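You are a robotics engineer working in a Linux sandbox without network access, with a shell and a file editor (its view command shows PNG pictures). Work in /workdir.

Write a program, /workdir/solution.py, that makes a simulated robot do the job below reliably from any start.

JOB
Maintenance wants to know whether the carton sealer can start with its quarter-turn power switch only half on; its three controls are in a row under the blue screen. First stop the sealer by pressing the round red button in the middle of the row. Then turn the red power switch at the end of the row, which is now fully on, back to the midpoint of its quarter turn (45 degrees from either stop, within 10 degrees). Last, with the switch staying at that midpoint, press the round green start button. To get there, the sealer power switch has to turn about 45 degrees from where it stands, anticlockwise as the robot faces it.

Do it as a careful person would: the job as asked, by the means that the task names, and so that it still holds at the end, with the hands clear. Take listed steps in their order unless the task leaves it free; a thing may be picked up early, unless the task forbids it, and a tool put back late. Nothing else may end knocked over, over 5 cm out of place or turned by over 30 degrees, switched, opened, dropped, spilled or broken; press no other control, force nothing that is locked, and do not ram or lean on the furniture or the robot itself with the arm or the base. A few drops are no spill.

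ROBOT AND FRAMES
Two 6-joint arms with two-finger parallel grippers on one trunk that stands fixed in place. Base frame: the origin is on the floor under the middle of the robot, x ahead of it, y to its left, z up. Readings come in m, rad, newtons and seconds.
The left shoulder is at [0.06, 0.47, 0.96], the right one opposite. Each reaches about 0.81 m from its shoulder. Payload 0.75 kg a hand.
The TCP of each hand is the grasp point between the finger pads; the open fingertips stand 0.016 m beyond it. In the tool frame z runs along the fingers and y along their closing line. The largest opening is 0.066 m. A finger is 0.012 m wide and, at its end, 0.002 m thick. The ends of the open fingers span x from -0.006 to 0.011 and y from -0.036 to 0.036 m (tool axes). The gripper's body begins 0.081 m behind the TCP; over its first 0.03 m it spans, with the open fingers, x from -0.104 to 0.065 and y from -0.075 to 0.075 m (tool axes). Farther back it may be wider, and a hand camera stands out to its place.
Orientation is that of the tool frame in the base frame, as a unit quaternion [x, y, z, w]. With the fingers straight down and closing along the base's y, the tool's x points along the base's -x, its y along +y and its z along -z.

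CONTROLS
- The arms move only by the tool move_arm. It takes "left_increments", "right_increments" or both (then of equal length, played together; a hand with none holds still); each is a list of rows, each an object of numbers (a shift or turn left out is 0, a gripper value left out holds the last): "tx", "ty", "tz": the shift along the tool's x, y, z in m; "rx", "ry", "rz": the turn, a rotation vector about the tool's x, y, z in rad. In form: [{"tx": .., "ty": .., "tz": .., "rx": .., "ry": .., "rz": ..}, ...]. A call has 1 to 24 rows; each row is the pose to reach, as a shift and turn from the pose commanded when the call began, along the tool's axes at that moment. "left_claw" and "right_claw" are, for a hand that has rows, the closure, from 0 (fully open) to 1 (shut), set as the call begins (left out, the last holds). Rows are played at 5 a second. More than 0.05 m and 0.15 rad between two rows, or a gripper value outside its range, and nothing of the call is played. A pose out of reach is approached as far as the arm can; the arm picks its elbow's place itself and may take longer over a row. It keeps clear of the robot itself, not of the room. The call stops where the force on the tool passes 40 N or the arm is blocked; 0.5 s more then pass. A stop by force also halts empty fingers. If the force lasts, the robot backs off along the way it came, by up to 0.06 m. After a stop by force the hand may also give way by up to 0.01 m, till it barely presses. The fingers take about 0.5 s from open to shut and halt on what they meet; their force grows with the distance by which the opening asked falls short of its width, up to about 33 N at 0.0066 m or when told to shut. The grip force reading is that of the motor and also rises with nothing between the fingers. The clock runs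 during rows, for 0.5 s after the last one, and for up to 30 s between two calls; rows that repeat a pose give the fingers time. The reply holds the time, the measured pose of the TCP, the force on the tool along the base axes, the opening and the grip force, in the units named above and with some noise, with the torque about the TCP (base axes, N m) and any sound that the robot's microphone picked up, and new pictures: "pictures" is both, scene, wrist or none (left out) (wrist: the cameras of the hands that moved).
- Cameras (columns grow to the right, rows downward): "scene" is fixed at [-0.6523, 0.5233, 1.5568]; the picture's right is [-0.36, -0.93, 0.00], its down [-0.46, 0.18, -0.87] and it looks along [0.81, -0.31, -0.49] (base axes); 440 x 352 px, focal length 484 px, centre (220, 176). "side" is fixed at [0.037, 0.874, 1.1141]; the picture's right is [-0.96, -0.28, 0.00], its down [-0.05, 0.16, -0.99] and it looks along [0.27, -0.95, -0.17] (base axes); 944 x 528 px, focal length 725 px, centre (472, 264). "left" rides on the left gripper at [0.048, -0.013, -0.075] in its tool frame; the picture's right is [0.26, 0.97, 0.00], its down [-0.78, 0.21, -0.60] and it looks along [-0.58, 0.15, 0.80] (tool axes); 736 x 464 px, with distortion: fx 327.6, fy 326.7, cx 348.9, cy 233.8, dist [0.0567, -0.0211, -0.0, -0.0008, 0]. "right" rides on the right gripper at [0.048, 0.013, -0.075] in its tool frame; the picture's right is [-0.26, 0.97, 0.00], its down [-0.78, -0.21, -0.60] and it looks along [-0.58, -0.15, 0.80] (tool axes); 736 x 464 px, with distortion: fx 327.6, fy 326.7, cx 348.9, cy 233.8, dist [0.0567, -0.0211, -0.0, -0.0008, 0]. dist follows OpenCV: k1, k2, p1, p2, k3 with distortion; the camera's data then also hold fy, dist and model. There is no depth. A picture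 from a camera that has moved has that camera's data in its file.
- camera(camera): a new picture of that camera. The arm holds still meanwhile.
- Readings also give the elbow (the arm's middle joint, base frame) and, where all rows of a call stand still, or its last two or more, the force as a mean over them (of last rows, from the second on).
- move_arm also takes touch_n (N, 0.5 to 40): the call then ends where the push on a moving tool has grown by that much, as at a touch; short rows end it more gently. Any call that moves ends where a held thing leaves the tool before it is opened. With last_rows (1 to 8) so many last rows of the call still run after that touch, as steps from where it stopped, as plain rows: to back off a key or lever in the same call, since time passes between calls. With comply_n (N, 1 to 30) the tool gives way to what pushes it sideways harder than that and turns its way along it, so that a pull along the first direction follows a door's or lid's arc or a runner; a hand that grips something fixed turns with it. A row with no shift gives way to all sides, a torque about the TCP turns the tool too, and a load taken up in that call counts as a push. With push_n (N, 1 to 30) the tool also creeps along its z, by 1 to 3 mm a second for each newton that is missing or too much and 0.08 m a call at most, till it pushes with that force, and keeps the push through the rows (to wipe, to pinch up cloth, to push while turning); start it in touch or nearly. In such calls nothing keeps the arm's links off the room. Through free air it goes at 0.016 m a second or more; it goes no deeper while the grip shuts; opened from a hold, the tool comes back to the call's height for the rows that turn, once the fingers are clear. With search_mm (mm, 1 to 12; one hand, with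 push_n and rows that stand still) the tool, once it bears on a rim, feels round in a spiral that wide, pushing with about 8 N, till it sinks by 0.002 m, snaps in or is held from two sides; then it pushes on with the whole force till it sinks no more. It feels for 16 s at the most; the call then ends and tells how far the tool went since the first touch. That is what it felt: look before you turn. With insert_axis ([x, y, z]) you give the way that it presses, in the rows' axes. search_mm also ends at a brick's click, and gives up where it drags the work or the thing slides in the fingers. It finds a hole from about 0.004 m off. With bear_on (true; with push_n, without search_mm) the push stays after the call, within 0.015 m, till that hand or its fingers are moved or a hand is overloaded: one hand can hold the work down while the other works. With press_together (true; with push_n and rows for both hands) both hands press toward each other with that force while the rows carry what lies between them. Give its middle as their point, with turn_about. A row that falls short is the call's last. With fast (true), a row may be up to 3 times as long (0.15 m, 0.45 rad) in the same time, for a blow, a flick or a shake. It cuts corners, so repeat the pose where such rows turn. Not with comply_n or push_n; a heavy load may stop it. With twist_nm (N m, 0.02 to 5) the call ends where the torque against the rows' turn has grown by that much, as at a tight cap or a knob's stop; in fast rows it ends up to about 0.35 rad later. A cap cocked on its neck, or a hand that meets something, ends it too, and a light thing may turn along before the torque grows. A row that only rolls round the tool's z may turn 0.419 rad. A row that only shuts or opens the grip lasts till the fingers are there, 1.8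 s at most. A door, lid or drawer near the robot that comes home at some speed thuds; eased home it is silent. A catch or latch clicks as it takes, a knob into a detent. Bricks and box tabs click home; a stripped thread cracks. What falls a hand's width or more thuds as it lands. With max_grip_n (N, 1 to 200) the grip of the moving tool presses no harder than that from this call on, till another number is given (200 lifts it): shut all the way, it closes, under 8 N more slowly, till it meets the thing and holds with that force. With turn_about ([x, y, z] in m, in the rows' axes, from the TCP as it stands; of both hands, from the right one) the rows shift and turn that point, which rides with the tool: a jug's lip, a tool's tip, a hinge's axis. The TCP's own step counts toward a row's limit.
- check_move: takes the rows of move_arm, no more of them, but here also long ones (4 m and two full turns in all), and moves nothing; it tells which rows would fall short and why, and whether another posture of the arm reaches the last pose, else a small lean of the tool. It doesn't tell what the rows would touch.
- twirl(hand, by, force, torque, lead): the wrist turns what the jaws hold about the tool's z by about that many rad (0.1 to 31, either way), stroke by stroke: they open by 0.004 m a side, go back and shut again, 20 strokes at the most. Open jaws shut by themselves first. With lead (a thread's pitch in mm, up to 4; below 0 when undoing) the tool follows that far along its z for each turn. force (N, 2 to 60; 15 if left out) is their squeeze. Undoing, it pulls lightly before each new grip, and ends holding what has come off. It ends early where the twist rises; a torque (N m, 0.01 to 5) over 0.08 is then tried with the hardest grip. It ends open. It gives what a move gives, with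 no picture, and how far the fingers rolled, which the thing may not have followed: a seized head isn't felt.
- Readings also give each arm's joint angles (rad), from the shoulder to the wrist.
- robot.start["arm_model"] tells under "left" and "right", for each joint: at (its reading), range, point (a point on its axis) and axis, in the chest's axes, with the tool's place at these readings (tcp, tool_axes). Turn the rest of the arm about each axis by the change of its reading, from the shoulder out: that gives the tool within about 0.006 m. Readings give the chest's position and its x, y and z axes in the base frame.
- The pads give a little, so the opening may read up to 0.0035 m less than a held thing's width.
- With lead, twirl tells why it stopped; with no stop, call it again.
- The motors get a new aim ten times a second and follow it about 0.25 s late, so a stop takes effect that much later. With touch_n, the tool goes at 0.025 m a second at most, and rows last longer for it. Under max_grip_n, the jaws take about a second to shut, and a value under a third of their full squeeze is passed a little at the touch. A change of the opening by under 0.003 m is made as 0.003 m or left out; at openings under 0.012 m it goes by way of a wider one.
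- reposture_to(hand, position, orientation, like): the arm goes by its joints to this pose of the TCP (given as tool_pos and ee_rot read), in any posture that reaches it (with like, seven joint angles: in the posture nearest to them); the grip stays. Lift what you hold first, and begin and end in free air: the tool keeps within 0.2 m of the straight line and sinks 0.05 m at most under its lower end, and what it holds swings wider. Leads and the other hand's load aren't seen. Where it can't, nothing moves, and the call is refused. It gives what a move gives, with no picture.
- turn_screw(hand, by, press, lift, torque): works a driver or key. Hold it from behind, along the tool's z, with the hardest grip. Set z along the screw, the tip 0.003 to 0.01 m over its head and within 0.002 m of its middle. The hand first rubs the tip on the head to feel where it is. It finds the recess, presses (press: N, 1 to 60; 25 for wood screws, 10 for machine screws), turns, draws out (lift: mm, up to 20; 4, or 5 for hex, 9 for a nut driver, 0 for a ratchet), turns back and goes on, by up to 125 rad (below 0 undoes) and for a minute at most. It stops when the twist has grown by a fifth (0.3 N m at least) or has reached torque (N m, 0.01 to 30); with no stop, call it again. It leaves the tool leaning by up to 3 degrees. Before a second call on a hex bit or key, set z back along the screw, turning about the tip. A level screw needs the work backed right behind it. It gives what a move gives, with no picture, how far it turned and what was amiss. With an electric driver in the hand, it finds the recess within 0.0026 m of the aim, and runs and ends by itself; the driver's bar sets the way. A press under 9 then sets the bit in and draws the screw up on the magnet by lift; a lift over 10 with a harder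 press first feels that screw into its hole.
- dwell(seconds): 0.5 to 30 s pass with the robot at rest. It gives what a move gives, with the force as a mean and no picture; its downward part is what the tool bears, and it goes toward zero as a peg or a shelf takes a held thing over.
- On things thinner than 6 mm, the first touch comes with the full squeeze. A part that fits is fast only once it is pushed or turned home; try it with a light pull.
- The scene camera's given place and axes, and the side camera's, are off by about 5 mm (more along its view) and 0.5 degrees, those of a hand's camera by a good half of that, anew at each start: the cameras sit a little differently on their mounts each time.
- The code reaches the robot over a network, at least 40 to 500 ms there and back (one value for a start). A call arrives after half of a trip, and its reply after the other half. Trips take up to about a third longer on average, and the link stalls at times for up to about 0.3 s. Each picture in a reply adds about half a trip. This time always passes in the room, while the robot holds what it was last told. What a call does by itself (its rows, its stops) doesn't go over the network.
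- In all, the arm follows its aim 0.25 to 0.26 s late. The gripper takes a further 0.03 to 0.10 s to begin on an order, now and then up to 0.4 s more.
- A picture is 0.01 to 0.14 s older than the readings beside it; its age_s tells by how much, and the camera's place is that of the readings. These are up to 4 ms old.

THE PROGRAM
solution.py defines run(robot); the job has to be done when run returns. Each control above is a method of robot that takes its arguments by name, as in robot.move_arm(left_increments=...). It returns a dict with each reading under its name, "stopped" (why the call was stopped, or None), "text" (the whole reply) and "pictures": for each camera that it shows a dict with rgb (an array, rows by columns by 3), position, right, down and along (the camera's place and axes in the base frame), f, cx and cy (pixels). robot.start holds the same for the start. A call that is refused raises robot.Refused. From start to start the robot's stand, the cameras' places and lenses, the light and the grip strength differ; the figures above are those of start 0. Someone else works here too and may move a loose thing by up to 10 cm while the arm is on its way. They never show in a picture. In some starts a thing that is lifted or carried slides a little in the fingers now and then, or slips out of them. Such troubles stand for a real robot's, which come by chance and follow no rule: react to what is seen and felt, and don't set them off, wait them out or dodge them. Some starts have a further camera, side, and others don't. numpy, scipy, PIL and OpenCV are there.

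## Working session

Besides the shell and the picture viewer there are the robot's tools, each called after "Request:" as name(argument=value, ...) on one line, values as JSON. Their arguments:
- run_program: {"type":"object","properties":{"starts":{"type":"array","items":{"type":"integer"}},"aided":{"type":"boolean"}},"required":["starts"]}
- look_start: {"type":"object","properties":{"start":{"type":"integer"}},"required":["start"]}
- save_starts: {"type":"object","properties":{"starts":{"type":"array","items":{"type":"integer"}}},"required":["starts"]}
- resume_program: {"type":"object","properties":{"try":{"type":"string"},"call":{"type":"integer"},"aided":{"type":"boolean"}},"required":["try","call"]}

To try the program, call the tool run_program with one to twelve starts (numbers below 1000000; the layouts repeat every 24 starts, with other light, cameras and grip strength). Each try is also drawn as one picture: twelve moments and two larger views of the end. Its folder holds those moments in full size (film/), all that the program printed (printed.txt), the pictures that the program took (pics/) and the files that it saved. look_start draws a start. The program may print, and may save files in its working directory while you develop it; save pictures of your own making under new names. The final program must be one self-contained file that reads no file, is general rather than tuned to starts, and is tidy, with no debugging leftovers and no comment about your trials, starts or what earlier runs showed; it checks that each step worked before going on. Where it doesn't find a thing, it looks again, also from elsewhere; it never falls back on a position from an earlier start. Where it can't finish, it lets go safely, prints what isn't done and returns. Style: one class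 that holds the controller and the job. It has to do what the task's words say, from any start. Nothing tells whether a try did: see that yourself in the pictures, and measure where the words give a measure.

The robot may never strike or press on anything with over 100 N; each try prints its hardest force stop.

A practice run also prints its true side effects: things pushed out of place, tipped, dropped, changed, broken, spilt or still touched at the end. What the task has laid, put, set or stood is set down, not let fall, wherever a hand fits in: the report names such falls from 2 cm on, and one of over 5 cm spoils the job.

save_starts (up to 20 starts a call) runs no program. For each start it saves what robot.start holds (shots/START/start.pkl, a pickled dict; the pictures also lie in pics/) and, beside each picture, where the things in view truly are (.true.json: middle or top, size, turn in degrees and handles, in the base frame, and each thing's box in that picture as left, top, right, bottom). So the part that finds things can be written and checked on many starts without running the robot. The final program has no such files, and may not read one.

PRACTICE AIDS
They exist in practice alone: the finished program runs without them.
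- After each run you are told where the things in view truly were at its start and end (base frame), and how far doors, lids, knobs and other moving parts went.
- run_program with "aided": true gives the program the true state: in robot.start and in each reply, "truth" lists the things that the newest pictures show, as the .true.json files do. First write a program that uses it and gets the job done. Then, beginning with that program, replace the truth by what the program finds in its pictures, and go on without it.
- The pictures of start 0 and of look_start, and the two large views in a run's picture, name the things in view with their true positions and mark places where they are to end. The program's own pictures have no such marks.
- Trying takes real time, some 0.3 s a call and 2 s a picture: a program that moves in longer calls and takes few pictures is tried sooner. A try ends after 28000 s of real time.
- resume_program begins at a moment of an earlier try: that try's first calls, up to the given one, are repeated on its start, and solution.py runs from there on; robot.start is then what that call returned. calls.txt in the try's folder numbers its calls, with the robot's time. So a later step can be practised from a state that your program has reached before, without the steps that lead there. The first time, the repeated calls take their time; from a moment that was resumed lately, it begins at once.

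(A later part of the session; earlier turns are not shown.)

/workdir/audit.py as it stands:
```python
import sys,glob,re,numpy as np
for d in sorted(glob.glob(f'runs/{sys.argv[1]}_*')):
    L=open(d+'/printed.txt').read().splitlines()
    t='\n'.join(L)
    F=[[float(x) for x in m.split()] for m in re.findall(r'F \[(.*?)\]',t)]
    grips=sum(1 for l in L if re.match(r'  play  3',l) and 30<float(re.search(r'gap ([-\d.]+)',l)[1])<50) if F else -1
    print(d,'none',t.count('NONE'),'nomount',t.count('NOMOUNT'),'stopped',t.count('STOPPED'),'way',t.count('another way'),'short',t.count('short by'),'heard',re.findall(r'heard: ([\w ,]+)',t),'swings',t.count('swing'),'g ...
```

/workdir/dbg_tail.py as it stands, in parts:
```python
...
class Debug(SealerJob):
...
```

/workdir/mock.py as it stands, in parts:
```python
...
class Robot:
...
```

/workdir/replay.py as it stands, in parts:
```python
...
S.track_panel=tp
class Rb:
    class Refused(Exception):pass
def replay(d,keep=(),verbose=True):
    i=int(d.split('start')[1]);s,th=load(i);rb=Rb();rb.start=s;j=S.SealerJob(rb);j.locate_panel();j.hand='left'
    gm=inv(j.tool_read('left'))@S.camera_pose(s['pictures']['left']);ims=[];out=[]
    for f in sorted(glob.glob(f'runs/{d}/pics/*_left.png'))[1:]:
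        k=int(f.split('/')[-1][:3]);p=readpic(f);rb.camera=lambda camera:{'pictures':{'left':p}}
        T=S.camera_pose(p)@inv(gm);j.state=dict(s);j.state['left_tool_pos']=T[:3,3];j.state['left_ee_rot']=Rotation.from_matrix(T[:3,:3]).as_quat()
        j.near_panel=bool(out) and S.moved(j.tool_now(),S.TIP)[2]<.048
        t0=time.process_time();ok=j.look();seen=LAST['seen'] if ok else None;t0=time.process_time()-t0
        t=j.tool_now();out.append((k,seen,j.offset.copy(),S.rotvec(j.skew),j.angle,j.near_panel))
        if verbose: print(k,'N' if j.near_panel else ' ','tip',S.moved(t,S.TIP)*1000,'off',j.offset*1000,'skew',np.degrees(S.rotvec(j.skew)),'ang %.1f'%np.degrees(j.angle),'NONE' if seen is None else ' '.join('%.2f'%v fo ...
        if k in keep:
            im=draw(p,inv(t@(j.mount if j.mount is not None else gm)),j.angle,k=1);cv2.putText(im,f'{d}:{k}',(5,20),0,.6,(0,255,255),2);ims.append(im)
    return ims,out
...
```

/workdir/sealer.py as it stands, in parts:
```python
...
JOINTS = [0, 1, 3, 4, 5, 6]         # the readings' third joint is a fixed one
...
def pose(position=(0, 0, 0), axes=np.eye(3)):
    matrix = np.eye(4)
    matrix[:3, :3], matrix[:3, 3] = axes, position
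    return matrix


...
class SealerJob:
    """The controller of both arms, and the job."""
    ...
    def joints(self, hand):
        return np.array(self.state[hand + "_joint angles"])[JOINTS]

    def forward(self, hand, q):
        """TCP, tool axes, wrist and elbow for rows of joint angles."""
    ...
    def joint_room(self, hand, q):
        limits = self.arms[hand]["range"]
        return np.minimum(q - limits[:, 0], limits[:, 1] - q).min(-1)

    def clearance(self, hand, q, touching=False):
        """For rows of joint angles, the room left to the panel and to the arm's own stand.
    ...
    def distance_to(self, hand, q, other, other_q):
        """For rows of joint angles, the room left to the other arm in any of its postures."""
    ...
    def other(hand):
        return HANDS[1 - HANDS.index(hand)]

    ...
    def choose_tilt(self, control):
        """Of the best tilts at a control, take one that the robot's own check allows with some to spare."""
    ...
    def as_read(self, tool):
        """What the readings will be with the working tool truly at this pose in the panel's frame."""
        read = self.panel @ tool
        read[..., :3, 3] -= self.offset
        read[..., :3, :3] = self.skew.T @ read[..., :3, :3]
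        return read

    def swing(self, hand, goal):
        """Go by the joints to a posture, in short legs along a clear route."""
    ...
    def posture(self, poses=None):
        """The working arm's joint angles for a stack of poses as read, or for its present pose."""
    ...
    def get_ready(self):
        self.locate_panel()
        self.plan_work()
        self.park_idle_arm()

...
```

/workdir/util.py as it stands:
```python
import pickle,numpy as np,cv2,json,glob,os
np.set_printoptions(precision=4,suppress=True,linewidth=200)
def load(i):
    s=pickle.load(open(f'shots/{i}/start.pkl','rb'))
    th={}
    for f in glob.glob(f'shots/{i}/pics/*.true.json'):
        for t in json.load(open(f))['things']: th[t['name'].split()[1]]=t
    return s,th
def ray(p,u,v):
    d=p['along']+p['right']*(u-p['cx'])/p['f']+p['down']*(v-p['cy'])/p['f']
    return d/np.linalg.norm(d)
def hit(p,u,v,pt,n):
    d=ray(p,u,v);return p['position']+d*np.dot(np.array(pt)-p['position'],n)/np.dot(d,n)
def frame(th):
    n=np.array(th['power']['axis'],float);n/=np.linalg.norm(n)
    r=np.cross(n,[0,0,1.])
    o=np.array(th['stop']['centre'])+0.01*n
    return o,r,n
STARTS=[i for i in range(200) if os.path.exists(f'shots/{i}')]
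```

Request:
run_program(starts=[42,53,12,66,73,47])

```text
start 42: the program ran to its end; ended at 131 s after 100 calls; force stops 0; side effects: none; picture: runs/014_start42/film.png
truly, at the start (base frame, m): sealer stop button middle [0.409, 0.065, 0.885], slid to -0.0 (shut 0.0, open 0.004); sealer power switch middle [0.405, -0.042, 0.885], turned to 90.0 degrees (shut 0.0, open 90.0); sealer start button middle [0.409, 0.168, 0.885], slid to -0.0 (shut 0.0, open 0.004)
truly, at the end (base frame, m): sealer stop button middle [0.409, 0.065, 0.885], slid to -0.0 (shut 0.0, open 0.004); sealer power switch middle [0.405, -0.042, 0.885], turned to 45.3 degrees (shut 0.0, open 90.0); sealer start button middle [0.409, 0.168, 0.885], slid to -0.0 (shut 0.0, open 0.004)
truly, parts that move: sealer stop button slides from 0 (shut) to 4 (open) mm: -0 at the start, -0 to 4 on the way, -0 at the end; sealer power switch turns from 0 (shut) to 90 (open) degrees: 90 at the start, 45.3 to 90 on the way, 45.3 at the end; sealer start button slides from 0 (shut) to 4 (open) mm: -0 at the start, -0 to 4 on the way, -0 at the end
6.    9.3] gap 0.0  
  play  2 [-0.5  0.1  1.4] [-0. -0.  0.] -> tip [-102.2    1.2   13.7] p20.1 y-0.6 r-0.2 F [-8.9  6.8  9.3] gap 0.0  ['heard: click']
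  play  2 [-0.5  0.1  1.4] [-0. -0.  0.] -> tip [-102.     1.2   13. ] p20.1 y-0.6 r-0.2 F [-10.    6.5  10.3] gap 0.0  
  play  2 [-0.5  0.1  1.4] [-0. -0.  0.] -> tip [-101.8    1.3   12.3] p20.1 y-0.6 r-0.2 F [-16.1   9.2  16.5] gap 0.0  
 move_to [-101.9    3.    17. ] lead [-0.  -1.9 -0.3 -0.5 -0.2 -0.4] [ 0.  -0.4  0.1  0.   0.2  0.4]
  play  4 [ -7.7   1.8 -12.9] [ 0.  -0.4 -0.9] -> tip [-101.7    1.    16.7] p20.6 y-0.5 r-0.7 F [ 11.1 -10.3  -5.6] gap 0.0  
 move_to [-102.     5.4   23.5] lead [-0.  -1.9 -0.3 -0.5 -0.2 -0.4] [ 0.  -0.4  0.1  0.   0.2  0.4]
  play  5 [ 0.   0.1 -7. ] [ 0.   0.  -0.8] -> tip [-102.6    2.6   24.5] p20.5 y-0.4 r-0.2 F [12.5 -9.4 -6.2] gap 0.0  
 move_to [-102.     8.2   31. ] lead [-0.  -2.1 -0.3 -0.5 -0.4 -0.4] [-0.  -0.4  0.  -0.3  0.2  0.3]
  play  5 [-2.8 -0.4 -8.1] [ 0.2 -0.4  0.7] -> tip [-101.1    9.    29.3] p20.1 y-0.8 r-0.4 F [ 12.  -10.   -5.8] gap 0.0  
 move_to [-102.4   20.2   63.9] lead [-0.  -2.  -0.3 -0.5 -0.7  0. ] [ 0.2 -0.4  0.2 -0.   0.2  0.3]
  play  6 [  1.5   1.7 -36.2] [-0.2  0.2 -0.3] -> tip [-104.1   18.6   64.7] p19.9 y-0.2 r-0.1 F [11.7 -9.2 -5.2] gap 0.0  
  play  3 [0. 0. 0.] [0. 0. 0.] -> tip [-104.2   18.8   64.7] p19.8 y-0.2 r-0.1 F [-3.8  1.1 -0.8] gap 66.0  
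The start button clicked.
swing left [ 79.2  46.7  72.  104.  -74.  -66.3]
   reached [0.1 0.2 1.  0.1 0.4 0.4] t=125.5
   look  ok t=125.5 tip [105.3  11.2  58.3] p19.7 y1.1 r-0.4 off [-12.4  -3.6  10.6] skew [-1.7 -0.5  0.5] ang 44.6 0.79 1.00 1.00 0.54 1.00 
 move_to [106.7  15.8  62.2] lead [-0.1 -2.3 -1.  -0.5 -0.4 -0.8] [ 0.1 -0.2 -0.   0.   0.2  0.3]
  play  4 [-21.1  -2.4 -13.7] [ 0.8 -0.1 -1.7] -> tip [106.4  12.7  61.8] p20.0 y1.2 r-1.1 F [-3.4 -7.7 -1.3] gap 66.0  
   look  ok t=127.7 tip [106.6  12.7  61.9] p20.0 y1.1 r-1.1 off [-12.5  -3.8  10.7] skew [-1.7 -0.4  0.4] ang 44.5 0.76 1.00 1.00 0.48 1.00 
 move_to [107.   29.4  99.8] lead [-0.1 -2.6 -0.9 -0.5 -0.5 -0.2] [ 0.1 -0.2 -0.  -0.2  0.2  0.3]
  play  6 [  2.2   3.9 -40.1] [ 0.7  0.3 -0.5] -> tip [107.   28.6 100.6] p19.8 y0.2 r-0.1 F [21.8 -7.6 -3.2] gap 66.0  
   look  ok t=130.1 tip [107.8  29.3 100.8] p20.0 y0.1 r0.1 off [-12.7  -4.6  11.5] skew [-1.9 -0.3  0.4] ang 44.6 1.00 1.00 1.00 0.62 1.00 
The switch stands 44.8 degrees back from fully on.
Done: sealer stopped, power switch half on, START pressed.

start 53: the program ran to its end; ended at 118 s after 102 calls; force stops 0; side effects: none; picture: runs/014_start53/film.png
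truly, at the start (base frame, m): sealer stop button middle [0.409, 0.065, 0.885], slid to -0.0 (shut 0.0, open 0.004); sealer power switch middle [0.405, -0.042, 0.885], turned to 90.0 degrees (shut 0.0, open 90.0); sealer start button middle [0.409, 0.168, 0.885], slid to -0.0 (shut 0.0, open 0.004)
truly, at the end (base frame, m): sealer stop button middle [0.409, 0.065, 0.885], slid to -0.0 (shut 0.0, open 0.004); sealer power switch middle [0.405, -0.042, 0.885], turned to 45.7 degrees (shut 0.0, open 90.0); sealer start button middle [0.409, 0.168, 0.885], slid to -0.0 (shut 0.0, open 0.004)
truly, parts that move: sealer stop button slides from 0 (shut) to 4 (open) mm: -0 at the start, -0 to 4 on the way, -0 at the end; sealer power switch turns from 0 (shut) to 90 (open) degrees: 90 at the start, 45.7 to 90 on the way, 45.7 at the end; sealer start button slides from 0 (shut) to 4 (open) mm: -0 at the start, -0 to 4 on the way, -0 at the end
12.1   7.   11.7] gap 0.0  
  play  2 [-0.5 -0.   1.4] [-0. -0.  0.] -> tip [-101.4    0.1   13.2] p20.7 y0.5 r-0.3 F [-11.7   6.9  12.9] gap 0.0  ['heard: click']
  play  2 [-0.5 -0.   1.4] [-0. -0.  0.] -> tip [-101.3   -0.    13. ] p20.7 y0.4 r-0.4 F [-10.8   6.   14.1] gap 0.0  
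  play  2 [-0.5  0.   1.4] [-0. -0.  0.] -> tip [-101.2   -0.1   12.8] p20.9 y0.4 r-0.4 F [-10.9   6.5  17.8] gap 0.0  
 move_to [-101.2    1.7   17.5] lead [-0.  -2.3 -0.7 -0.2 -0.5 -0.1] [ 0.3 -0.2  0.4 -0.   0.1  0.3]
  play  5 [ -8.8   2.3 -16.1] [ 0.4 -0.4 -0.9] -> tip [-102.7    0.6   18.6] p20.9 y0.5 r-0.7 F [11.8 -9.9 -7.6] gap 0.0  
 move_to [-101.1    4.2   24.1] lead [-0.  -2.3 -0.7 -0.2 -0.5 -0.1] [ 0.3 -0.2  0.4 -0.   0.1  0.3]
  play  5 [-0.2  0.4 -6.9] [ 0.  0. -0.] -> tip [-102.4    5.4   25.1] p20.9 y0.5 r-0.7 F [ 10.8 -10.   -7.9] gap 0.0  
 move_to [-101.1    7.1   31.5] lead [-0.  -2.  -0.7 -0.2 -0.4  0.3] [ 0.2 -0.2  0.2 -0.2  0.1  0.3]
  play  5 [ 0.6 -1.  -6.7] [ 0.1  0.  -0.3] -> tip [-99.7   6.2  32.7] p20.9 y0.6 r-0.6 F [ 12.  -10.7  -7.9] gap 0.0  
 move_to [-100.8   19.5   64.2] lead [-0.1 -2.3 -0.7 -0.7 -0.1  0.3] [-0.1 -0.2  0.5 -0.7  0.1  0.5]
  play  6 [ -2.2   2.8 -33.8] [0.2 0.1 0.1] -> tip [-100.5   21.    65.3] p20.7 y0.1 r-0.3 F [11.6 -8.6 -6.4] gap 0.0  
  play  3 [0. 0. 0.] [0. 0. 0.] -> tip [-100.9   20.9   65.7] p20.9 y0.1 r-0.5 F [12.  -7.9 -4.1] gap 66.0  
The start button clicked.
swing left [ 81.8  46.3  73.8 101.4 -73.2 -63.7]
   reached [0.2 0.1 1.1 0.2 0.4 0. ] t=113.8
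   look  ok t=113.8 tip [105.7   9.3  76.2] p20.5 y-1.0 r-0.9 off [ 25.   23.5 -18.8] skew [-0.5  2.1 -3.2] ang 44.3 1.00 1.00 1.00 0.47 1.00 
 move_to [107.2  15.6  62.3] lead [-0.3 -2.  -1.1 -0.7 -0.4 -0.1] [-0.2 -0.1  0.2 -0.1  0.1  0.5]
  play  5 [-11.6  -3.9  11.9] [ 0.6 -0.3  0.2] -> tip [106.7  14.8  60.4] p20.4 y-1.0 r-1.0 F [-18.2   3.4   6.1] gap 66.0  
   look  ok t=115.8 tip [107.7  14.6  60.4] p20.3 y-1.2 r-1.0 off [ 25.   22.6 -19. ] skew [-0.5  2.  -3.3] ang 43.7 0.84 1.00 1.00 0.45 1.00 
 move_to [107.   29.4  99.8] lead [-0.1 -2.  -1.2 -0.5 -0.4 -0.2] [-0.1 -0.2  0.2 -0.1 -0.1  0.5]
  play  6 [-10.    7.5 -45.7] [-1.4 -0.1 -2.7] -> tip [103.2  21.7  98.3] p20.0 y0.7 r-0.8 F [22.5 -7.3 -4.5] gap 66.0  
   look  ok t=117.9 tip [100.9  22.1  97.8] p20.2 y0.7 r-0.8 off [ 25.6  24.9 -18.6] skew [-0.4  2.3 -3.3] ang 44.0 1.00 1.00 1.00 0.52 1.00 
The switch stands 44.1 degrees back from fully on.
Done: sealer stopped, power switch half on, START pressed.

start 12: the program ran to its end; ended at 102 s after 91 calls; force stops 0; side effects: none; picture: runs/014_start12/film.png
truly, at the start (base frame, m): sealer stop button middle [0.359, 0.265, 0.885], slid to -0.0 (shut 0.0, open 0.004); sealer power switch middle [0.355, 0.158, 0.885], turned to 90.0 degrees (shut 0.0, open 90.0); sealer start button middle [0.359, 0.368, 0.885], slid to -0.0 (shut 0.0, open 0.004)
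truly, at the end (base frame, m): sealer stop button middle [0.359, 0.265, 0.885], slid to -0.0 (shut 0.0, open 0.004); sealer power switch middle [0.355, 0.158, 0.885], turned to 45.2 degrees (shut 0.0, open 90.0); sealer start button middle [0.359, 0.368, 0.885], slid to -0.0 (shut 0.0, open 0.004)
truly, parts that move: sealer stop button slides from 0 (shut) to 4 (open) mm: -0 at the start, -0 to 4 on the way, -0 at the end; sealer power switch turns from 0 (shut) to 90 (open) degrees: 90 at the start, 45.2 to 90 on the way, 45.2 at the end; sealer start button slides from 0 (shut) to 4 (open) mm: -0 at the start, -0 to 4 on the way, -0 at the end
5] p20.1 y9.4 r-0.1 F [-4.3  7.4  9.1] gap 0.0  
  play  2 [-0.6 -0.1  1.4] [-0. -0.  0.] -> tip [-102.1    1.    12.1] p20.0 y9.4 r-0.1 F [-4.9  8.4 11.9] gap 0.0  ['heard: click']
  play  2 [-0.6 -0.1  1.4] [-0. -0.  0.] -> tip [-101.7    0.9   10.8] p20.1 y9.3 r-0.0 F [-5.5  8.2 14.9] gap 0.0  
  play  2 [-0.6 -0.1  1.5] [-0. -0.  0.] -> tip [-101.8    0.8   10.4] p20.1 y9.4 r-0.1 F [-5.7  7.5 21.8] gap 0.0  
 move_to [-101.     2.6   15. ] lead [ 0.  -1.3 -0.6  0.1 -0.5 -0.1] [ 0.4  0.1  0.2  0.3 -0.1  0.1]
  play  4 [ -2.7   2.  -11.2] [ 0.4 -0.6 -0.4] -> tip [-101.9    1.6   15.7] p20.2 y9.5 r-0.4 F [  6.3 -13.1  -5.8] gap 0.0  
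 move_to [-100.     5.    21.5] lead [ 0.  -1.3 -0.6  0.1 -0.5 -0.1] [ 0.4  0.1  0.2  0.3 -0.1  0.1]
  play  5 [ 0.2 -0.  -6.9] [-0.  0. -0.] -> tip [-100.6    4.5   22.2] p20.1 y9.6 r-0.3 F [  7.5 -13.   -7.3] gap 0.0  
 move_to [-98.7   7.7  28.9] lead [ 0.  -1.5 -0.6  0.  -0.4 -0. ] [ 0.2  0.1  0.2  0.  -0.1  0.1]
  play  5 [-0.4 -0.7 -7.5] [ 0.2  0.1 -0.1] -> tip [-99.    8.1  28.8] p20.1 y9.5 r-0.0 F [  7.4 -12.8  -6.5] gap 0.0  
 move_to [-93.4  19.7  61.4] lead [ 0.  -1.3 -0.6 -0.  -0.4  0.1] [ 0.3  0.1  0.2 -0.  -0.1  0.1]
  play  6 [  1.5  -0.5 -34.7] [0.  0.2 0. ] -> tip [-93.6  20.9  60.4] p19.9 y9.2 r0.1 F [  9.  -12.8  -5.2] gap 0.0  
  play  3 [0. 0. 0.] [0. 0. 0.] -> tip [-94.9  20.9  61.1] p20.0 y9.5 r0.1 F [ 3.2 -7.8 -4.4] gap 65.5  
The start button clicked.
swing left [ 79.8  18.4 127.2  96.6 -69.  -36.5]
   reached [ 0.2 -0.1  0.6  0.1  0.1  0.2] t=97.9
   look  ok t=97.9 tip [105.3  15.6  51.7] p19.5 y0.7 r0.1 off [-20.1 -19.   12.3] skew [ 0.2 -1.6  1.5] ang 44.8 0.81 1.00 1.00 0.50 1.00 
 move_to [106.8  15.9  62.1] lead [-0.2 -1.1 -0.6 -0.1 -0.4 -0.3] [ 0.5  0.1  0.1  0.5 -0.1  0.1]
  play  4 [  5.3  -2.3 -13.7] [0.1 0.1 0. ] -> tip [106.9  14.   64.6] p19.7 y0.9 r-0.3 F [-11.    4.2  -1.2] gap 65.5  
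   look  ok t=99.5 tip [107.9  14.1  63.9] p19.7 y0.9 r-0.3 off [-19.3 -20.   12.4] skew [ 0.2 -1.6  1.6] ang 44.5 0.83 1.00 1.00 0.47 1.00 
 move_to [107.   29.4  99.8] lead [-0.2 -1.1 -0.5 -0.1 -0.3 -0.3] [ 0.2  0.1  0.1 -0.1 -0.1  0.1]
  play  6 [ -4.8   3.  -40.5] [ 1.   0.4 -0.1] -> tip [106.3  25.2  99.4] p19.7 y0.5 r-1.1 F [10.  -9.9 -1.6] gap 65.5  
   look  ok t=101.6 tip [108.5  25.9  99.6] p20.0 y0.3 r-1.0 off [-19.3 -22.1  13.2] skew [ 0.  -1.2  1.4] ang 44.9 1.00 1.00 1.00 0.57 1.00 
The switch stands 45.1 degrees back from fully on.
Done: sealer stopped, power switch half on, START pressed.

start 66: the program ran to its end; ended at 144 s after 97 calls; force stops 0; side effects: none; picture: runs/014_start66/film.png
truly, at the start (base frame, m): sealer stop button middle [0.409, 0.065, 0.885], slid to -0.0 (shut 0.0, open 0.004); sealer power switch middle [0.405, -0.042, 0.885], turned to 90.0 degrees (shut 0.0, open 90.0); sealer start button middle [0.409, 0.168, 0.885], slid to -0.0 (shut 0.0, open 0.004)
truly, at the end (base frame, m): sealer stop button middle [0.409, 0.065, 0.885], slid to -0.0 (shut 0.0, open 0.004); sealer power switch middle [0.405, -0.042, 0.885], turned to 45.0 degrees (shut 0.0, open 90.0); sealer start button middle [0.409, 0.168, 0.885], slid to -0.0 (shut 0.0, open 0.004)
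truly, parts that move: sealer stop button slides from 0 (shut) to 4 (open) mm: -0 at the start, -0 to 4 on the way, -0 at the end; sealer power switch turns from 0 (shut) to 90 (open) degrees: 90 at the start, 45 to 90 on the way, 45 at the end; sealer start button slides from 0 (shut) to 4 (open) mm: -0 at the start, -0 to 4 on the way, -0 at the end
.9 y0.2 r-1.2 F [-8.4  5.2 10.1] gap 0.0  
  play  2 [-0.5  0.   1.4] [-0. -0.  0.] -> tip [-102.    -1.1   13.4] p20.8 y0.1 r-1.2 F [-11.6   4.6  11.8] gap 0.0  
  play  2 [-0.5  0.   1.4] [-0. -0.  0.] -> tip [-102.1   -1.2   13.1] p20.9 y0.3 r-1.3 F [-12.5   8.2  16.1] gap 0.0  
  play  2 [-0.5  0.   1.4] [-0. -0.  0.] -> tip [-102.1   -1.6   13. ] p20.9 y0.4 r-1.2 F [-15.2   9.2  19.9] gap 0.0  
 move_to [-102.1    0.2   17.7] lead [-0.1 -2.1 -0.9 -0.2 -0.4 -0.2] [ 0.   0.  -0.1  0.1  0.2 -0.2]
  play  4 [ -8.3   2.4 -14.8] [-0.1 -0.7 -1.3] -> tip [-101.8   -0.8   17.8] p21.0 y0.2 r-1.3 F [ 11.2 -10.1  -6.2] gap 0.0  
 move_to [-102.     2.7   24.2] lead [-0.1 -2.1 -0.9 -0.2 -0.4 -0.2] [ 0.   0.  -0.1  0.1  0.2 -0.2]
  play  5 [ 0.   0.3 -7. ] [ 0.  0. -0.] -> tip [-101.7    1.8   23.8] p20.8 y0.3 r-1.3 F [ 11.  -10.1  -6.5] gap 0.0  
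 move_to [-102.     5.5   31.7] lead [-0.1 -2.3 -0.9 -0.2 -0.3 -0.4] [ 0.1  0.  -0.   0.4  0.2 -0.2]
  play  5 [-0.6  0.7 -8.7] [-0.1  0.2 -0.1] -> tip [-102.     5.8   31.3] p21.2 y0.6 r-1.0 F [12.4 -9.9 -5.4] gap 0.0  
 move_to [-101.8   18.    64.4] lead [-0.1 -2.2 -0.9 -0.2 -0.4 -0.2] [ 0.1  0.   0.2 -0.2  0.2 -0.2]
  play  6 [  0.5   1.6 -35. ] [ 0.3 -0.1  0.3] -> tip [-101.6   19.    64.4] p20.8 y0.1 r-0.9 F [11.9 -8.3 -5.3] gap 0.0  
  play  3 [0. 0. 0.] [0. 0. 0.] -> tip [-101.8   18.9   64.4] p20.8 y0.2 r-1.0 F [-0.4  0.9 -0. ] gap 66.0  
The start button clicked.
swing left [ 79.7  46.4  73.  103.5 -74.3 -65.9]
   reached [0.2 0.2 0.8 0.2 0.2 0.3] t=137.6
   look  ok t=137.6 tip [104.8  12.4  62.9] p19.2 y0.5 r-0.6 off [ 24.2 -12.9 -13.5] skew [-2.  -0.4 -1.3] ang 45.4 0.66 1.00 1.00 0.46 1.00 
 move_to [106.9  15.9  62.1] lead [-0.2 -2.  -0.9 -0.2 -0.5 -0.5] [ 0.1  0.   0.1  0.1  0.2 -0.2]
  play  4 [-4.2 -0.9 -0.7] [-0.4  0.   0. ] -> tip [105.   14.   61.9] p19.3 y0.9 r-1.1 F [-20.2   2.6   3.4] gap 66.0  
   look  ok t=140.1 tip [104.9  13.6  61.4] p19.3 y1.0 r-1.1 off [ 24.7 -12.8 -14. ] skew [-2.  -0.4 -1.2] ang 44.8 0.74 1.00 1.00 0.44 1.00 
 move_to [107.   29.4  99.8] lead [-0.2 -2.  -1.  -0.2 -0.3 -0.2] [ 0.1  0.   0.1 -0.2  0.2 -0.2]
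  play  6 [-10.3   2.4 -47.4] [ 1.5  0.8 -1.3] -> tip [106.5  22.   99.3] p19.9 y0.1 r-0.9 F [22.2 -7.  -2.6] gap 66.0  
   look  ok t=142.9 tip [106.2  22.3  99.9] p20.0 y-0.1 r-0.7 off [ 24.1 -12.5 -13.6] skew [-2.2 -0.4 -1.2] ang 44.7 1.00 1.00 1.00 0.55 1.00 
The switch stands 44.8 degrees back from fully on.
Done: sealer stopped, power switch half on, START pressed.

start 73: the program ran to its end; ended at 115 s after 91 calls; force stops 0; side effects: none; picture: runs/014_start73/film.png
truly, at the start (base frame, m): sealer stop button middle [0.309, 0.315, 0.885], slid to -0.0 (shut 0.0, open 0.004); sealer power switch middle [0.305, 0.208, 0.885], turned to 90.0 degrees (shut 0.0, open 90.0); sealer start button middle [0.309, 0.418, 0.885], slid to -0.0 (shut 0.0, open 0.004)
truly, at the end (base frame, m): sealer stop button middle [0.309, 0.315, 0.885], slid to -0.0 (shut 0.0, open 0.004); sealer power switch middle [0.305, 0.208, 0.885], turned to 44.8 degrees (shut 0.0, open 90.0); sealer start button middle [0.309, 0.418, 0.885], slid to -0.0 (shut 0.0, open 0.004)
truly, parts that move: sealer stop button slides from 0 (shut) to 4 (open) mm: -0 at the start, -0 to 4 on the way, -0 at the end; sealer power switch turns from 0 (shut) to 90 (open) degrees: 90 at the start, 44.8 to 90 on the way, 44.8 at the end; sealer start button slides from 0 (shut) to 4 (open) mm: -0 at the start, -0 to 4 on the way, -0 at the end
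7] p25.9 y24.3 r0.7 F [-7.4  6.8  9.7] gap 0.0  
  play  2 [-0.6 -0.5  1.3] [-0. -0.  0.] -> tip [-103.4   -0.5   13.9] p26.0 y24.2 r0.7 F [-4.6  6.5 11. ] gap 0.0  ['heard: click']
  play  2 [-0.6 -0.5  1.3] [-0. -0.  0.] -> tip [-103.3   -0.5   13.2] p26.1 y24.1 r0.8 F [-5.9  7.3 11.5] gap 0.0  
  play  2 [-0.6 -0.5  1.3] [-0. -0.  0.] -> tip [-103.3   -0.6   12.7] p26.1 y24.2 r0.9 F [-5.3  9.6 19.7] gap 0.0  
 move_to [-101.4    1.6   16.8] lead [-0.2 -1.2 -0.5 -0.2 -0.5 -0.5] [-0.1  0.1  0.2  0.2  0.1  0.1]
  play  5 [-2.9  1.1 -7.9] [-0.2 -0.3 -1.1] -> tip [-103.6   -0.1   17.5] p26.1 y25.1 r0.1 F [ -4.2 -14.7   0.7] gap 0.0  
 move_to [-98.8   4.6  22.5] lead [-0.2 -1.2 -0.5 -0.2 -0.5 -0.5] [-0.1  0.1  0.2  0.2  0.1  0.1]
  play  5 [ 0.4  0.9 -7. ] [-0.1  0.1  0.1] -> tip [-99.7   4.7  22.8] p25.9 y24.6 r0.5 F [  0.5 -12.4  -3.1] gap 0.0  
 move_to [-95.9   8.1  29.1] lead [-0.2 -1.4 -0.5 -0.2 -0.2 -0.4] [-0.1  0.1  0.2 -0.1  0.1  0.1]
  play  5 [ 0.2 -0.8 -8.1] [ 0.4  0.2 -0.2] -> tip [-97.1   7.2  29.5] p26.4 y24.5 r0.7 F [ -2.7 -11.8  -1.8] gap 0.0  
 move_to [-83.   23.5  57.8] lead [-0.2 -1.3 -0.5 -0.3 -0.5 -0. ] [ 0.1  0.1  0.2 -0.3  0.1  0.1]
  play  6 [ -0.3  -2.5 -36.2] [ 0.3  0.1 -0.3] -> tip [-82.8  24.4  57.6] p26.0 y23.8 r1.2 F [ -2.9 -13.2  -2.7] gap 0.0  
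  play  3 [0. 0. 0.] [0. 0. 0.] -> tip [-82.5  24.4  57.7] p26.1 y23.8 r1.8 F [-3.   0.  -1.1] gap 65.5  
The start button clicked.
swing left [ 89.3   7.4 139.9 103.3 -69.4 -35.1]
   reached [ 0.1 -0.2  0.6  0.8  0.3 -0.1] t=110.9
   look  ok t=110.9 tip [102.8  16.4  60.2] p25.0 y0.4 r-0.2 off [ 19.  -11.2  -7.2] skew [ 0.  -0.   0.7] ang 45.0 0.70 1.00 1.00 0.58 1.00 
 move_to [106.9  19.4  60.7] lead [-0.2 -0.9 -0.7 -0.7 -0.4 -0. ] [ 0.   0.3  0.2 -0.1  0.1  0.1]
  play  4 [-1.7 -2.4 -1.7] [-0.5  0.2 -0.2] -> tip [105.3  17.   59.7] p24.9 y0.5 r-0.4 F [-12.2   1.4  -2.3] gap 65.5  
   look  ok t=112.7 tip [105.3  16.9  59.2] p24.8 y0.5 r-0.4 off [ 19.5 -11.2  -7.2] skew [ 0.  -0.1  0.7] ang 45.0 0.71 1.00 1.00 0.57 1.00 
 move_to [107.   36.3  96.9] lead [-0.2 -0.9 -1.1 -0.7 -0.6 -0.6] [0.1 0.3 0.2 0.4 0.1 0.1]
  play  6 [ -4.5  -1.5 -44.6] [ 0.7  0.5 -0.9] -> tip [106.7  34.   97.6] p25.0 y0.8 r-0.6 F [ -3.2 -10.1  -3.1] gap 65.5  
   look  ok t=115.0 tip [107.5  34.4  98.2] p24.9 y0.7 r-0.5 off [ 18.9 -11.9  -6.9] skew [-0.1 -0.2  0.6] ang 45.2 1.00 1.00 1.00 0.59 1.00 
The switch stands 45.1 degrees back from fully on.
Done: sealer stopped, power switch half on, START pressed.

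start 47: the program ran to its end; ended at 102 s after 85 calls; force stops 0; side effects: none; picture: runs/014_start47/film.png
truly, at the start (base frame, m): sealer stop button middle [0.477, -0.031, 0.885], slid to -0.0 (shut 0.0, open 0.004); sealer power switch middle [0.398, -0.104, 0.885], turned to 90.0 degrees (shut 0.0, open 90.0); sealer start button middle [0.549, 0.042, 0.885], slid to -0.0 (shut 0.0, open 0.004)
truly, at the end (base frame, m): sealer stop button middle [0.477, -0.031, 0.885], slid to -0.0 (shut 0.0, open 0.004); sealer power switch middle [0.398, -0.104, 0.885], turned to 44.4 degrees (shut 0.0, open 90.0); sealer start button middle [0.549, 0.042, 0.885], slid to -0.0 (shut 0.0, open 0.004)
truly, parts that move: sealer stop button slides from 0 (shut) to 4 (open) mm: -0 at the start, -0 to 4 on the way, -0 at the end; sealer power switch turns from 0 (shut) to 90 (open) degrees: 90 at the start, 44.3 to 90 on the way, 44.4 at the end; sealer start button slides from 0 (shut) to 4 (open) mm: -0 at the start, -0 to 4 on the way, -0 at the end
[ 0.6  4.3 17.4] gap 0.0  
  play  2 [-0.5  0.   1.4] [-0.  0. -0.] -> tip [-103.7    1.    14.3] p19.9 y0.2 r-0.6 F [ 1.4  4.4 18.4] gap 0.0  ['heard: click']
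  play  2 [-0.5  0.   1.4] [-0. -0. -0.] -> tip [-103.9    1.2   12.8] p19.9 y0.2 r-0.5 F [ 0.8  7.  18.5] gap 0.0  
  play  2 [-0.5  0.   1.4] [-0. -0. -0.] -> tip [-103.9    1.1   12.3] p19.7 y0.1 r-0.5 F [ 2.   8.1 26.5] gap 0.0  
 move_to [-103.9    2.8   17. ] lead [-0.2 -2.5 -0.7 -0.  -0.4 -0.4] [ 0.1 -0.3  0.  -0.   0.1  0. ]
  play  5 [-17.9   0.5 -13.8] [-0.1 -1.8  0.7] -> tip [-103.6    1.3   17. ] p20.0 y-0.1 r-0.7 F [ -2.7  -7.3 -15.5] gap 0.0  
 move_to [-103.9    5.2   23.6] lead [-0.2 -2.5 -0.7 -0.  -0.4 -0.4] [ 0.1 -0.3  0.  -0.   0.1  0. ]
  play  5 [-0. -0. -7.] [-0.  0.  0.] -> tip [-102.5    4.4   23.3] p20.0 y-0.1 r-0.7 F [ -0.8  -7.1 -16.9] gap 0.0  
 move_to [-103.9    7.9   31.1] lead [-0.2 -2.6 -0.7 -0.  -0.8 -0.4] [ 0.1 -0.3  0.2  0.3  0.1  0. ]
  play  5 [-0.5  3.4 -8.7] [-0.4 -0.3 -0.3] -> tip [-106.3    8.2   31.4] p19.6 y0.6 r-0.7 F [ -2.6  -8.3 -15.2] gap 0.0  
 move_to [-103.9   19.7   64. ] lead [-0.1 -2.5 -0.7 -0.6 -0.7  0.5] [ 0.1 -0.3  0.1 -0.6  0.1  0.5]
  play  6 [ -0.3  -2.3 -34.7] [ 0.5  0.1 -0.1] -> tip [-101.5   21.8   62.6] p19.6 y-0.4 r-0.6 F [ -0.7  -8.  -14.9] gap 0.0  
  play  3 [0. 0. 0.] [0. 0. 0.] -> tip [-101.4   23.1   63.2] p19.1 y-0.3 r-0.4 F [-0.9 -7.7 -9. ] gap 65.9  
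The start button clicked.
swing left [ 67.9  32.3 101.8  44.8 -30.3 -34. ]
   reached [-0.1  0.8  0.8 -0.   0.4  0.3] t=97.5
   look  ok t=97.5 tip [104.7   0.4  68. ] p21.4 y0.7 r0.2 off [-15.3   8.5  -3.6] skew [-1.5  1.   1.2] ang 46.3 1.00 0.70 1.00 0.61 1.00 
 move_to [106.8  15.4  62.4] lead [-0.2 -2.4 -0.8  0.  -0.9 -0.3] [ 0.1 -0.3  0.4  0.1  0.1 -0. ]
  play  5 [-31.6  -2.5  -5.5] [ 0.4 -1.1 -0.6] -> tip [109.   14.9  62.5] p21.5 y0.3 r0.1 F [-0.1 -9.3  1.5] gap 65.9  
   look  ok t=99.4 tip [108.8  15.3  62.6] p21.5 y0.3 r-0.1 off [-15.2   8.7  -3.3] skew [-1.4  0.8  1.2] ang 45.4 0.75 1.00 1.00 0.62 1.00 
 move_to [107.   29.4  99.8] lead [-0.2 -2.5 -0.7  0.  -0.9 -0.3] [ 0.1 -0.3  0.4  0.4 -0.1 -0. ]
  play  6 [  7.2   3.7 -42.1] [ 0.  -1.2  0.5] -> tip [104.3  30.4 100.2] p19.9 y0.7 r-0.1 F [  4.8  -6.3 -13.9] gap 65.9  
   look  ok t=101.6 tip [105.   26.3  99.1] p17.6 y1.3 r0.1 off [-15.3   7.6  -7.9] skew [-3.2 -0.7  1.9] ang 45.7 1.00 1.00 1.00 0.61 1.00 
The switch stands 45.7 degrees back from fully on.
Done: sealer stopped, power switch half on, START pressed.
```

```bash
cd /workdir; python3 audit.py 014; grep -h "^panel" runs/014_*/printed.txt; for d in runs/014_*; do echo $d; grep -m2 "look" $d/printed.txt | cut -c1-200; done
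```

```text
runs/014_start12 none 0 nomount 0 stopped 0 way 0 short 0 heard ['click', 'click'] swings 4 grips 1 looks 21 Fmax 24.0 ['45.1', '45.1'] Done: sealer stopped, power sw
runs/014_start42 none 0 nomount 0 stopped 0 way 0 short 0 heard ['click', 'click'] swings 5 grips 1 looks 23 Fmax 28.0 ['44.8', '44.8'] Done: sealer stopped, power sw
runs/014_start47 none 0 nomount 0 stopped 0 way 0 short 0 heard ['click', 'click'] swings 5 grips 1 looks 21 Fmax 28.0 ['45.3', '45.7'] Done: sealer stopped, power sw
runs/014_start53 none 0 nomount 0 stopped 0 way 0 short 0 heard ['click', 'click'] swings 5 grips 1 looks 24 Fmax 30.0 ['44.2', '44.1'] Done: sealer stopped, power sw
runs/014_start66 none 0 nomount 0 stopped 0 way 0 short 0 heard ['click', 'click'] swings 5 grips 1 looks 23 Fmax 27.0 ['44.8', '44.8'] Done: sealer stopped, power sw
runs/014_start73 none 0 nomount 0 stopped 0 way 1 short 0 heard ['click', 'click'] swings 5 grips 1 looks 20 Fmax 23.0 ['45.1', '45.1'] Done: sealer stopped, power sw
panel [339.9 258.6 894.4] [-99.7  -7.2   0. ] left -1 [(20, 5), (20, 0), (20, 0)]
panel [400.3  72.6 894.1] [-100.    -2.9    0. ] left -1 [(20, 0), (20, 0), (20, 0)]
panel [467.5 -30.5 877.7] [-70.   71.5   0. ] left -1 [(20, 0), (20, 0), (20, 0)]
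panel [443.1  78.3 868.8] [-99.8   6.7   0. ] left -1 [(20, 0), (20, 0), (20, 0)]
panel [439.4  61.8 870. ] [-100.    -0.5    0. ] left -1 [(20, 0), (20, 0), (20, 0)]
panel [334.7 308.  879.1] [-100.    -1.6    0. ] left -1 [(25, 20), (20, 0), (30, 0)]
runs/014_start12
   look  ok t=11.5 tip [ 23.2  38.8 113.1] p19.3 y0.9 r1.0 off [-24.8 -23.4  13.5] skew [-0.2 -1.   1.2] ang 0.2 1.00 1.00 1.00 0.55 1.00 
   look  ok t=14.0 tip [-3.5 19.2 70.1] p19.3 y1.0 r0.2 off [-27.1 -21.   12.4] skew [ 0.1 -0.8  1.1] ang -0.2 1.00 1.00 1.00 0.27 1.00 
runs/014_start42
   look  ok t=15.6 tip [  5.9  33.5 102.6] p20.4 y-1.0 r2.1 off [-16.3  -4.6   9.9] skew [-1.8  0.   0. ] ang 0.0 1.00 1.00 1.00 0.35 1.00 
   look  ok t=18.1 tip [-1.9 18.2 70. ] p20.6 y0.1 r1.0 off [-16.4  -4.2   9.4] skew [-1.7  0.2  0.1] ang 0.0 1.00 1.00 1.00 0.30 1.00 
runs/014_start47
   look  ok t=10.3 tip [  2.5  14.9 103.7] p18.0 y-0.2 r1.6 off [-13.7  10.1  -8.1] skew [-3.  -0.9  0.4] ang 0.0 0.85 1.00 1.00 0.16 1.00 
   look  ok t=12.5 tip [ 2.1 20.2 70.9] p21.0 y0.3 r1.4 off [-14.4   8.5  -2.8] skew [-1.1  0.9  1.1] ang 0.3 0.91 1.00 1.00 0.32 1.00 
runs/014_start53
   look  ok t=13.9 tip [-17.2   2.7  69.1] p21.2 y3.4 r1.2 off [ 17.9  16.1 -21.4] skew [-0.9  0.8  3.8] ang 0.0 0.09 0.79 1.00 0.06 0.00 
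   look  ok t=16.0 tip [-15.6   8.   57.1] p22.2 y-5.0 r-2.2 off [ 31.6  24.1 -18.9] skew [-0.4  2.3 -2.7] ang 0.0 0.88 1.00 1.00 0.25 0.00 
runs/014_start66
   look  ok t=14.2 tip [16.1  2.5 65.1] p14.9 y-2.8 r1.9 off [ 21.7 -13.1 -22.8] skew [-1.7 -5.7 -1.6] ang -1.0 1.00 1.00 1.00 0.02 1.00 
   look  ok t=17.0 tip [-5.1  7.3 65.3] p25.4 y1.8 r-2.2 off [ 24.  -12.4 -15.7] skew [-2.  -0.4 -1.5] ang -1.0 0.78 1.00 1.00 0.24 0.00 
runs/014_start73
   look  ok t=19.5 tip [14.8 18.1 69.4] p21.4 y0.5 r0.4 off [ 17.7 -11.3  -6.5] skew [0.  0.6 0.6] ang 0.2 1.00 1.00 1.00 0.32 1.00 
   look  ok t=21.5 tip [-3.  16.3 68.1] p21.0 y1.3 r-1.1 off [ 17.7 -11.3  -6.6] skew [0.  0.6 0.7] ang -0.0 1.00 1.00 1.00 0.39 1.00 
```

View /workdir/runs/014_start53/film.png

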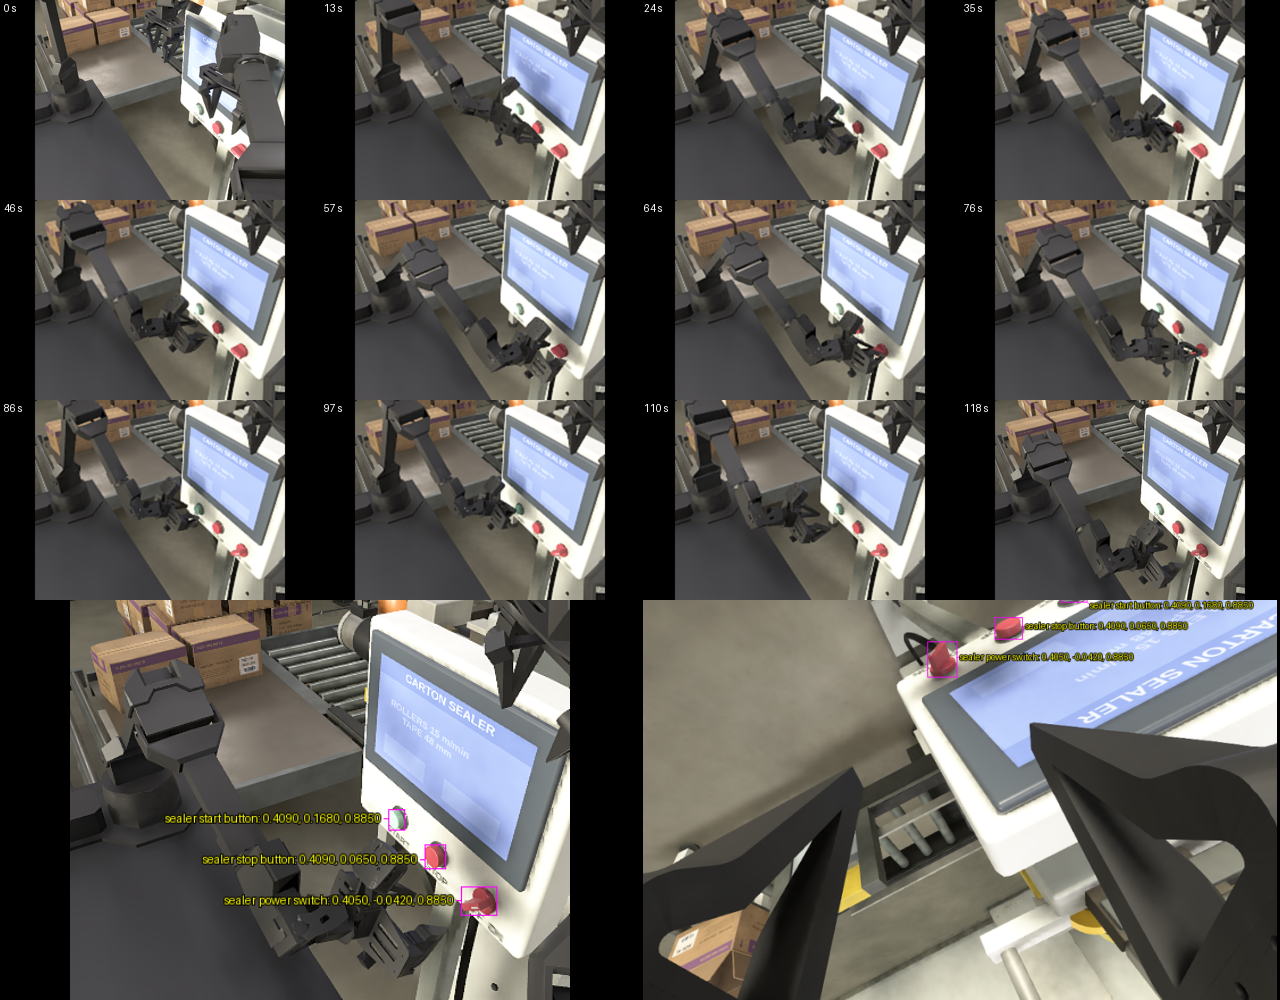

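```bash
cd /workdir; grep -B3 -A6 "another way" runs/014_start73/printed.txt | cut -c1-400; sed -i "s/    i=int(d.split('start')\[1\]);s,th=load(i);rb=Rb()/    i=int(d.split('start')[1]);s,th=load(i)\n    if d[:3] in NOSIDE: s['pictures'].pop('side')\n    rb=Rb()/; s/^class Rb:/NOSIDE=('014',)\nclass Rb:/" replay.py; python3 replay.py 014_start53 014_start66 2>/dev/null| awk '/^014/{n=0} n++<5'
```

```text
   reached [-0.2  1.4  2.7  0.2 -1.2  0.4] t=4.9
panel [334.7 308.  879.1] [-100.    -1.6    0. ] left -1 [(25, 20), (20, 0), (30, 0)]
swing left [ 94.7  -0.5 159.  102.7 -73.5 -22.4]
The left arm takes another way: it found no way there; nothing moved
   reached [-0.4 -0.2 -0.6 -0.   0.8 -0.5] t=19.5
   look  ok t=19.5 tip [14.8 18.1 69.4] p21.4 y0.5 r0.4 off [ 17.7 -11.3  -6.5] skew [0.  0.6 0.6] ang 0.2 1.00 1.00 1.00 0.32 1.00 
 move_to [-0.1 18.5 67.9] lead [ 0.3  0.3  0.5 -0.1 -0.7  0.4] [ 0.3  0.3  0.5 -0.1 -0.7  0.4]
  play  4 [-1.  14.8  1.3] [ 0. -0.  0.] -> tip [-3.  16.4 68.2] p21.1 y1.3 r-1.1 F [11.  -9.2 -0. ] gap 65.9  
   look  ok t=21.5 tip [-3.  16.3 68.1] p21.0 y1.3 r-1.1 off [ 17.7 -11.3  -6.6] skew [0.  0.6 0.7] ang -0.0 1.00 1.00 1.00 0.39 1.00 
 move_to [-0.4 -0.3 32.2] lead [ 0.1 -0.9  0.5 -0.6 -0.7  0.4] [ 0.3  0.3  0.5 -0.1 -0.3  0.7]
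014_start53
13   tip [-17.3   2.8  69.7] off [ 17.4  16.  -20.4] skew [-0.9  0.8  3.7] ang 0.0 0.10 0.79 1.00 0.06 0.00 0.28s
15   tip [-15.1   8.2  57.9] off [ 30.9  23.9 -17.8] skew [-0.4  2.3 -2.7] ang 0.0 0.88 1.00 1.00 0.25 0.00 0.21s
18   tip [-0.1 18.8 67. ] off [ 30.   24.4 -18.1] skew [-0.4  2.4 -3. ] ang 0.1 1.00 1.00 1.00 0.24 1.00 0.16s
20 N tip [ 4.3  1.6 32.1] off [ 29.6  21.9 -18.4] skew [-0.4  2.3 -3. ] ang 0.1 1.00 1.00 1.00 0.15 0.00 0.20s
014_start66
11   tip [12.1  1.  73.9] off [ 14.   -8.9 -23.4] skew [-1.1 -5.1 -5.8] ang 0.0 1.00 0.75 0.24 0.03 0.00 0.28s
13   tip [-4.2  8.  65.3] off [ 25.1 -13.1 -15.1] skew [-2.  -0.3 -1.5] ang 0.0 0.78 1.00 1.00 0.24 0.00 0.19s
16   tip [-1.6 16.9 67.6] off [ 24.7 -13.9 -14.5] skew [-2.   0.1 -1.4] ang 0.0 1.00 1.00 1.00 0.27 0.00 0.16s
18 N tip [-3.1 -3.6 33.5] off [ 24.7 -13.5 -15.3] skew [-1.9  0.  -1.7] ang 0.0 0.66 1.00 0.55 0.21 0.00 0.18s
```

```bash
cd /workdir; head -24 runs/014_start73/calls.txt | cut -c1-330
```

```text
1 2.7 s reposture_to
2 3.8 s reposture_to
3 4.9 s reposture_to
4 5.1 s check_move
5 8.7 s reposture_to
6 11.3 s reposture_to
7 12.6 s reposture_to
8 14.0 s reposture_to
9 15.4 s reposture_to
10 16.8 s reposture_to
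11 18.2 s reposture_to
12 19.5 s reposture_to
13 19.6 s camera
14 21.5 s move_arm
15 21.6 s camera
16 24.0 s move_arm
17 24.2 s camera
18 26.1 s move_arm
19 28.0 s move_arm
20 29.1 s move_arm
21 30.2 s move_arm
22 31.2 s move_arm
23 32.3 s move_arm
24 33.3 s move_arm
```

```bash
cd /workdir; cat > t_route.py <<'E'
from util import load,frame
import sealer as S,numpy as np,mock,sys
s,th=load(73);s['pictures'].pop('side');rb=mock.Robot(s);j=S.SealerJob(rb)
j.get_ready();n=len(rb.log)
j.choose_tilt('stop')
q=j.posture(j.as_read(j.work['stop']@S.pose(-S.Z*(S.STANDOFF+S.SPARE)))[None])[0]
j.swing(j.hand,q)
np.set_printoptions(precision=0,suppress=True,linewidth=200)
for hand,a,b,oq in rb.log:
    q=np.linspace(a,b,6);print(hand,np.degrees(b),j.clearance(hand,q)*1000,j.distance_to(hand,q,j.other(hand),oq).min().round(3),j.forward(hand,b)[0][0]*1000,round(j.joint_room(hand,b),2))
E
python3 t_route.py; ls runs/014_start73
```

```text
right [ 72.  43.  22.   4. 112.  65.] [25. 38. 53. 54. 53. 57.] 0.37 [ 207.   37. 1071.] 0.24
right [ 73.  32.  14.  -0. 116.  55.] [ 57.  67.  85. 109. 126. 126.] 0.37 [ 199.   -3. 1199.] 0.17
right [ 74.  30.  12.   0. 117.  52.] [126. 126. 126. 127. 127. 127.] 0.418 [ 193.  -18. 1231.] 0.15
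left [-52. -27.  96.   1.  66. -69.] [101. 104. 108. 112. 116. 120.] 0.336 [ 267.  735. 1221.] 1.05
left [-33. -56.  95.   1.  51. -67.] [120. 117. 124. 125. 125. 125.] 0.331 [ 208.  563. 1410.] 0.84
left [ -7. -52. 102.  12.  35. -62.] [125. 124. 123. 121. 120. 119.] 0.36 [ 288.  473. 1407.] 0.91
left [ 20. -48. 108.  22.  19. -57.] [119. 118. 117. 116. 115. 113.] 0.294 [ 307.  353. 1396.] 0.98
left [ 47. -44. 115.  33.   3. -51.] [113. 112. 111. 110. 109. 107.] 0.191 [ 268.  240. 1374.] 1.05
left [ 74. -40. 121.  44. -13. -46.] [107. 106. 105. 104. 103. 101.] 0.091 [ 186.  154. 1335.] 0.99
left [ 84. -20. 140.  73. -43. -34.] [101.  98.  80.  68.  64.  63.] 0.058 [ 227.  127. 1074.] 0.66
left [ 95.  -0. 159. 103. -73. -22.] [63. 63. 64. 60. 49. 32.] 0.141 [234. 306. 913.] 0.33
calls.txt
film
film.png
pics
printed.txt
solution.py
```

```bash
cd /workdir; cat > dbg_noside.py <<'E'


def run(robot):
    robot.start["pictures"].pop("side", None)
    job, inner = Debug(robot), robot.reposture_to

    def logged(**k):
        print("   leg", k["hand"], np.degrees(job.joints(k["hand"])), "->", np.degrees(np.array(k["like"])[JOINTS]), np.array(k["position"]) * 1000)
        return inner(**k)
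    robot.reposture_to = logged
    job.run()
E
cat sealer.py dbg_tail.py dbg_noside.py > solution.py; python3 -c "import solution"
```

```text
(no output)
```

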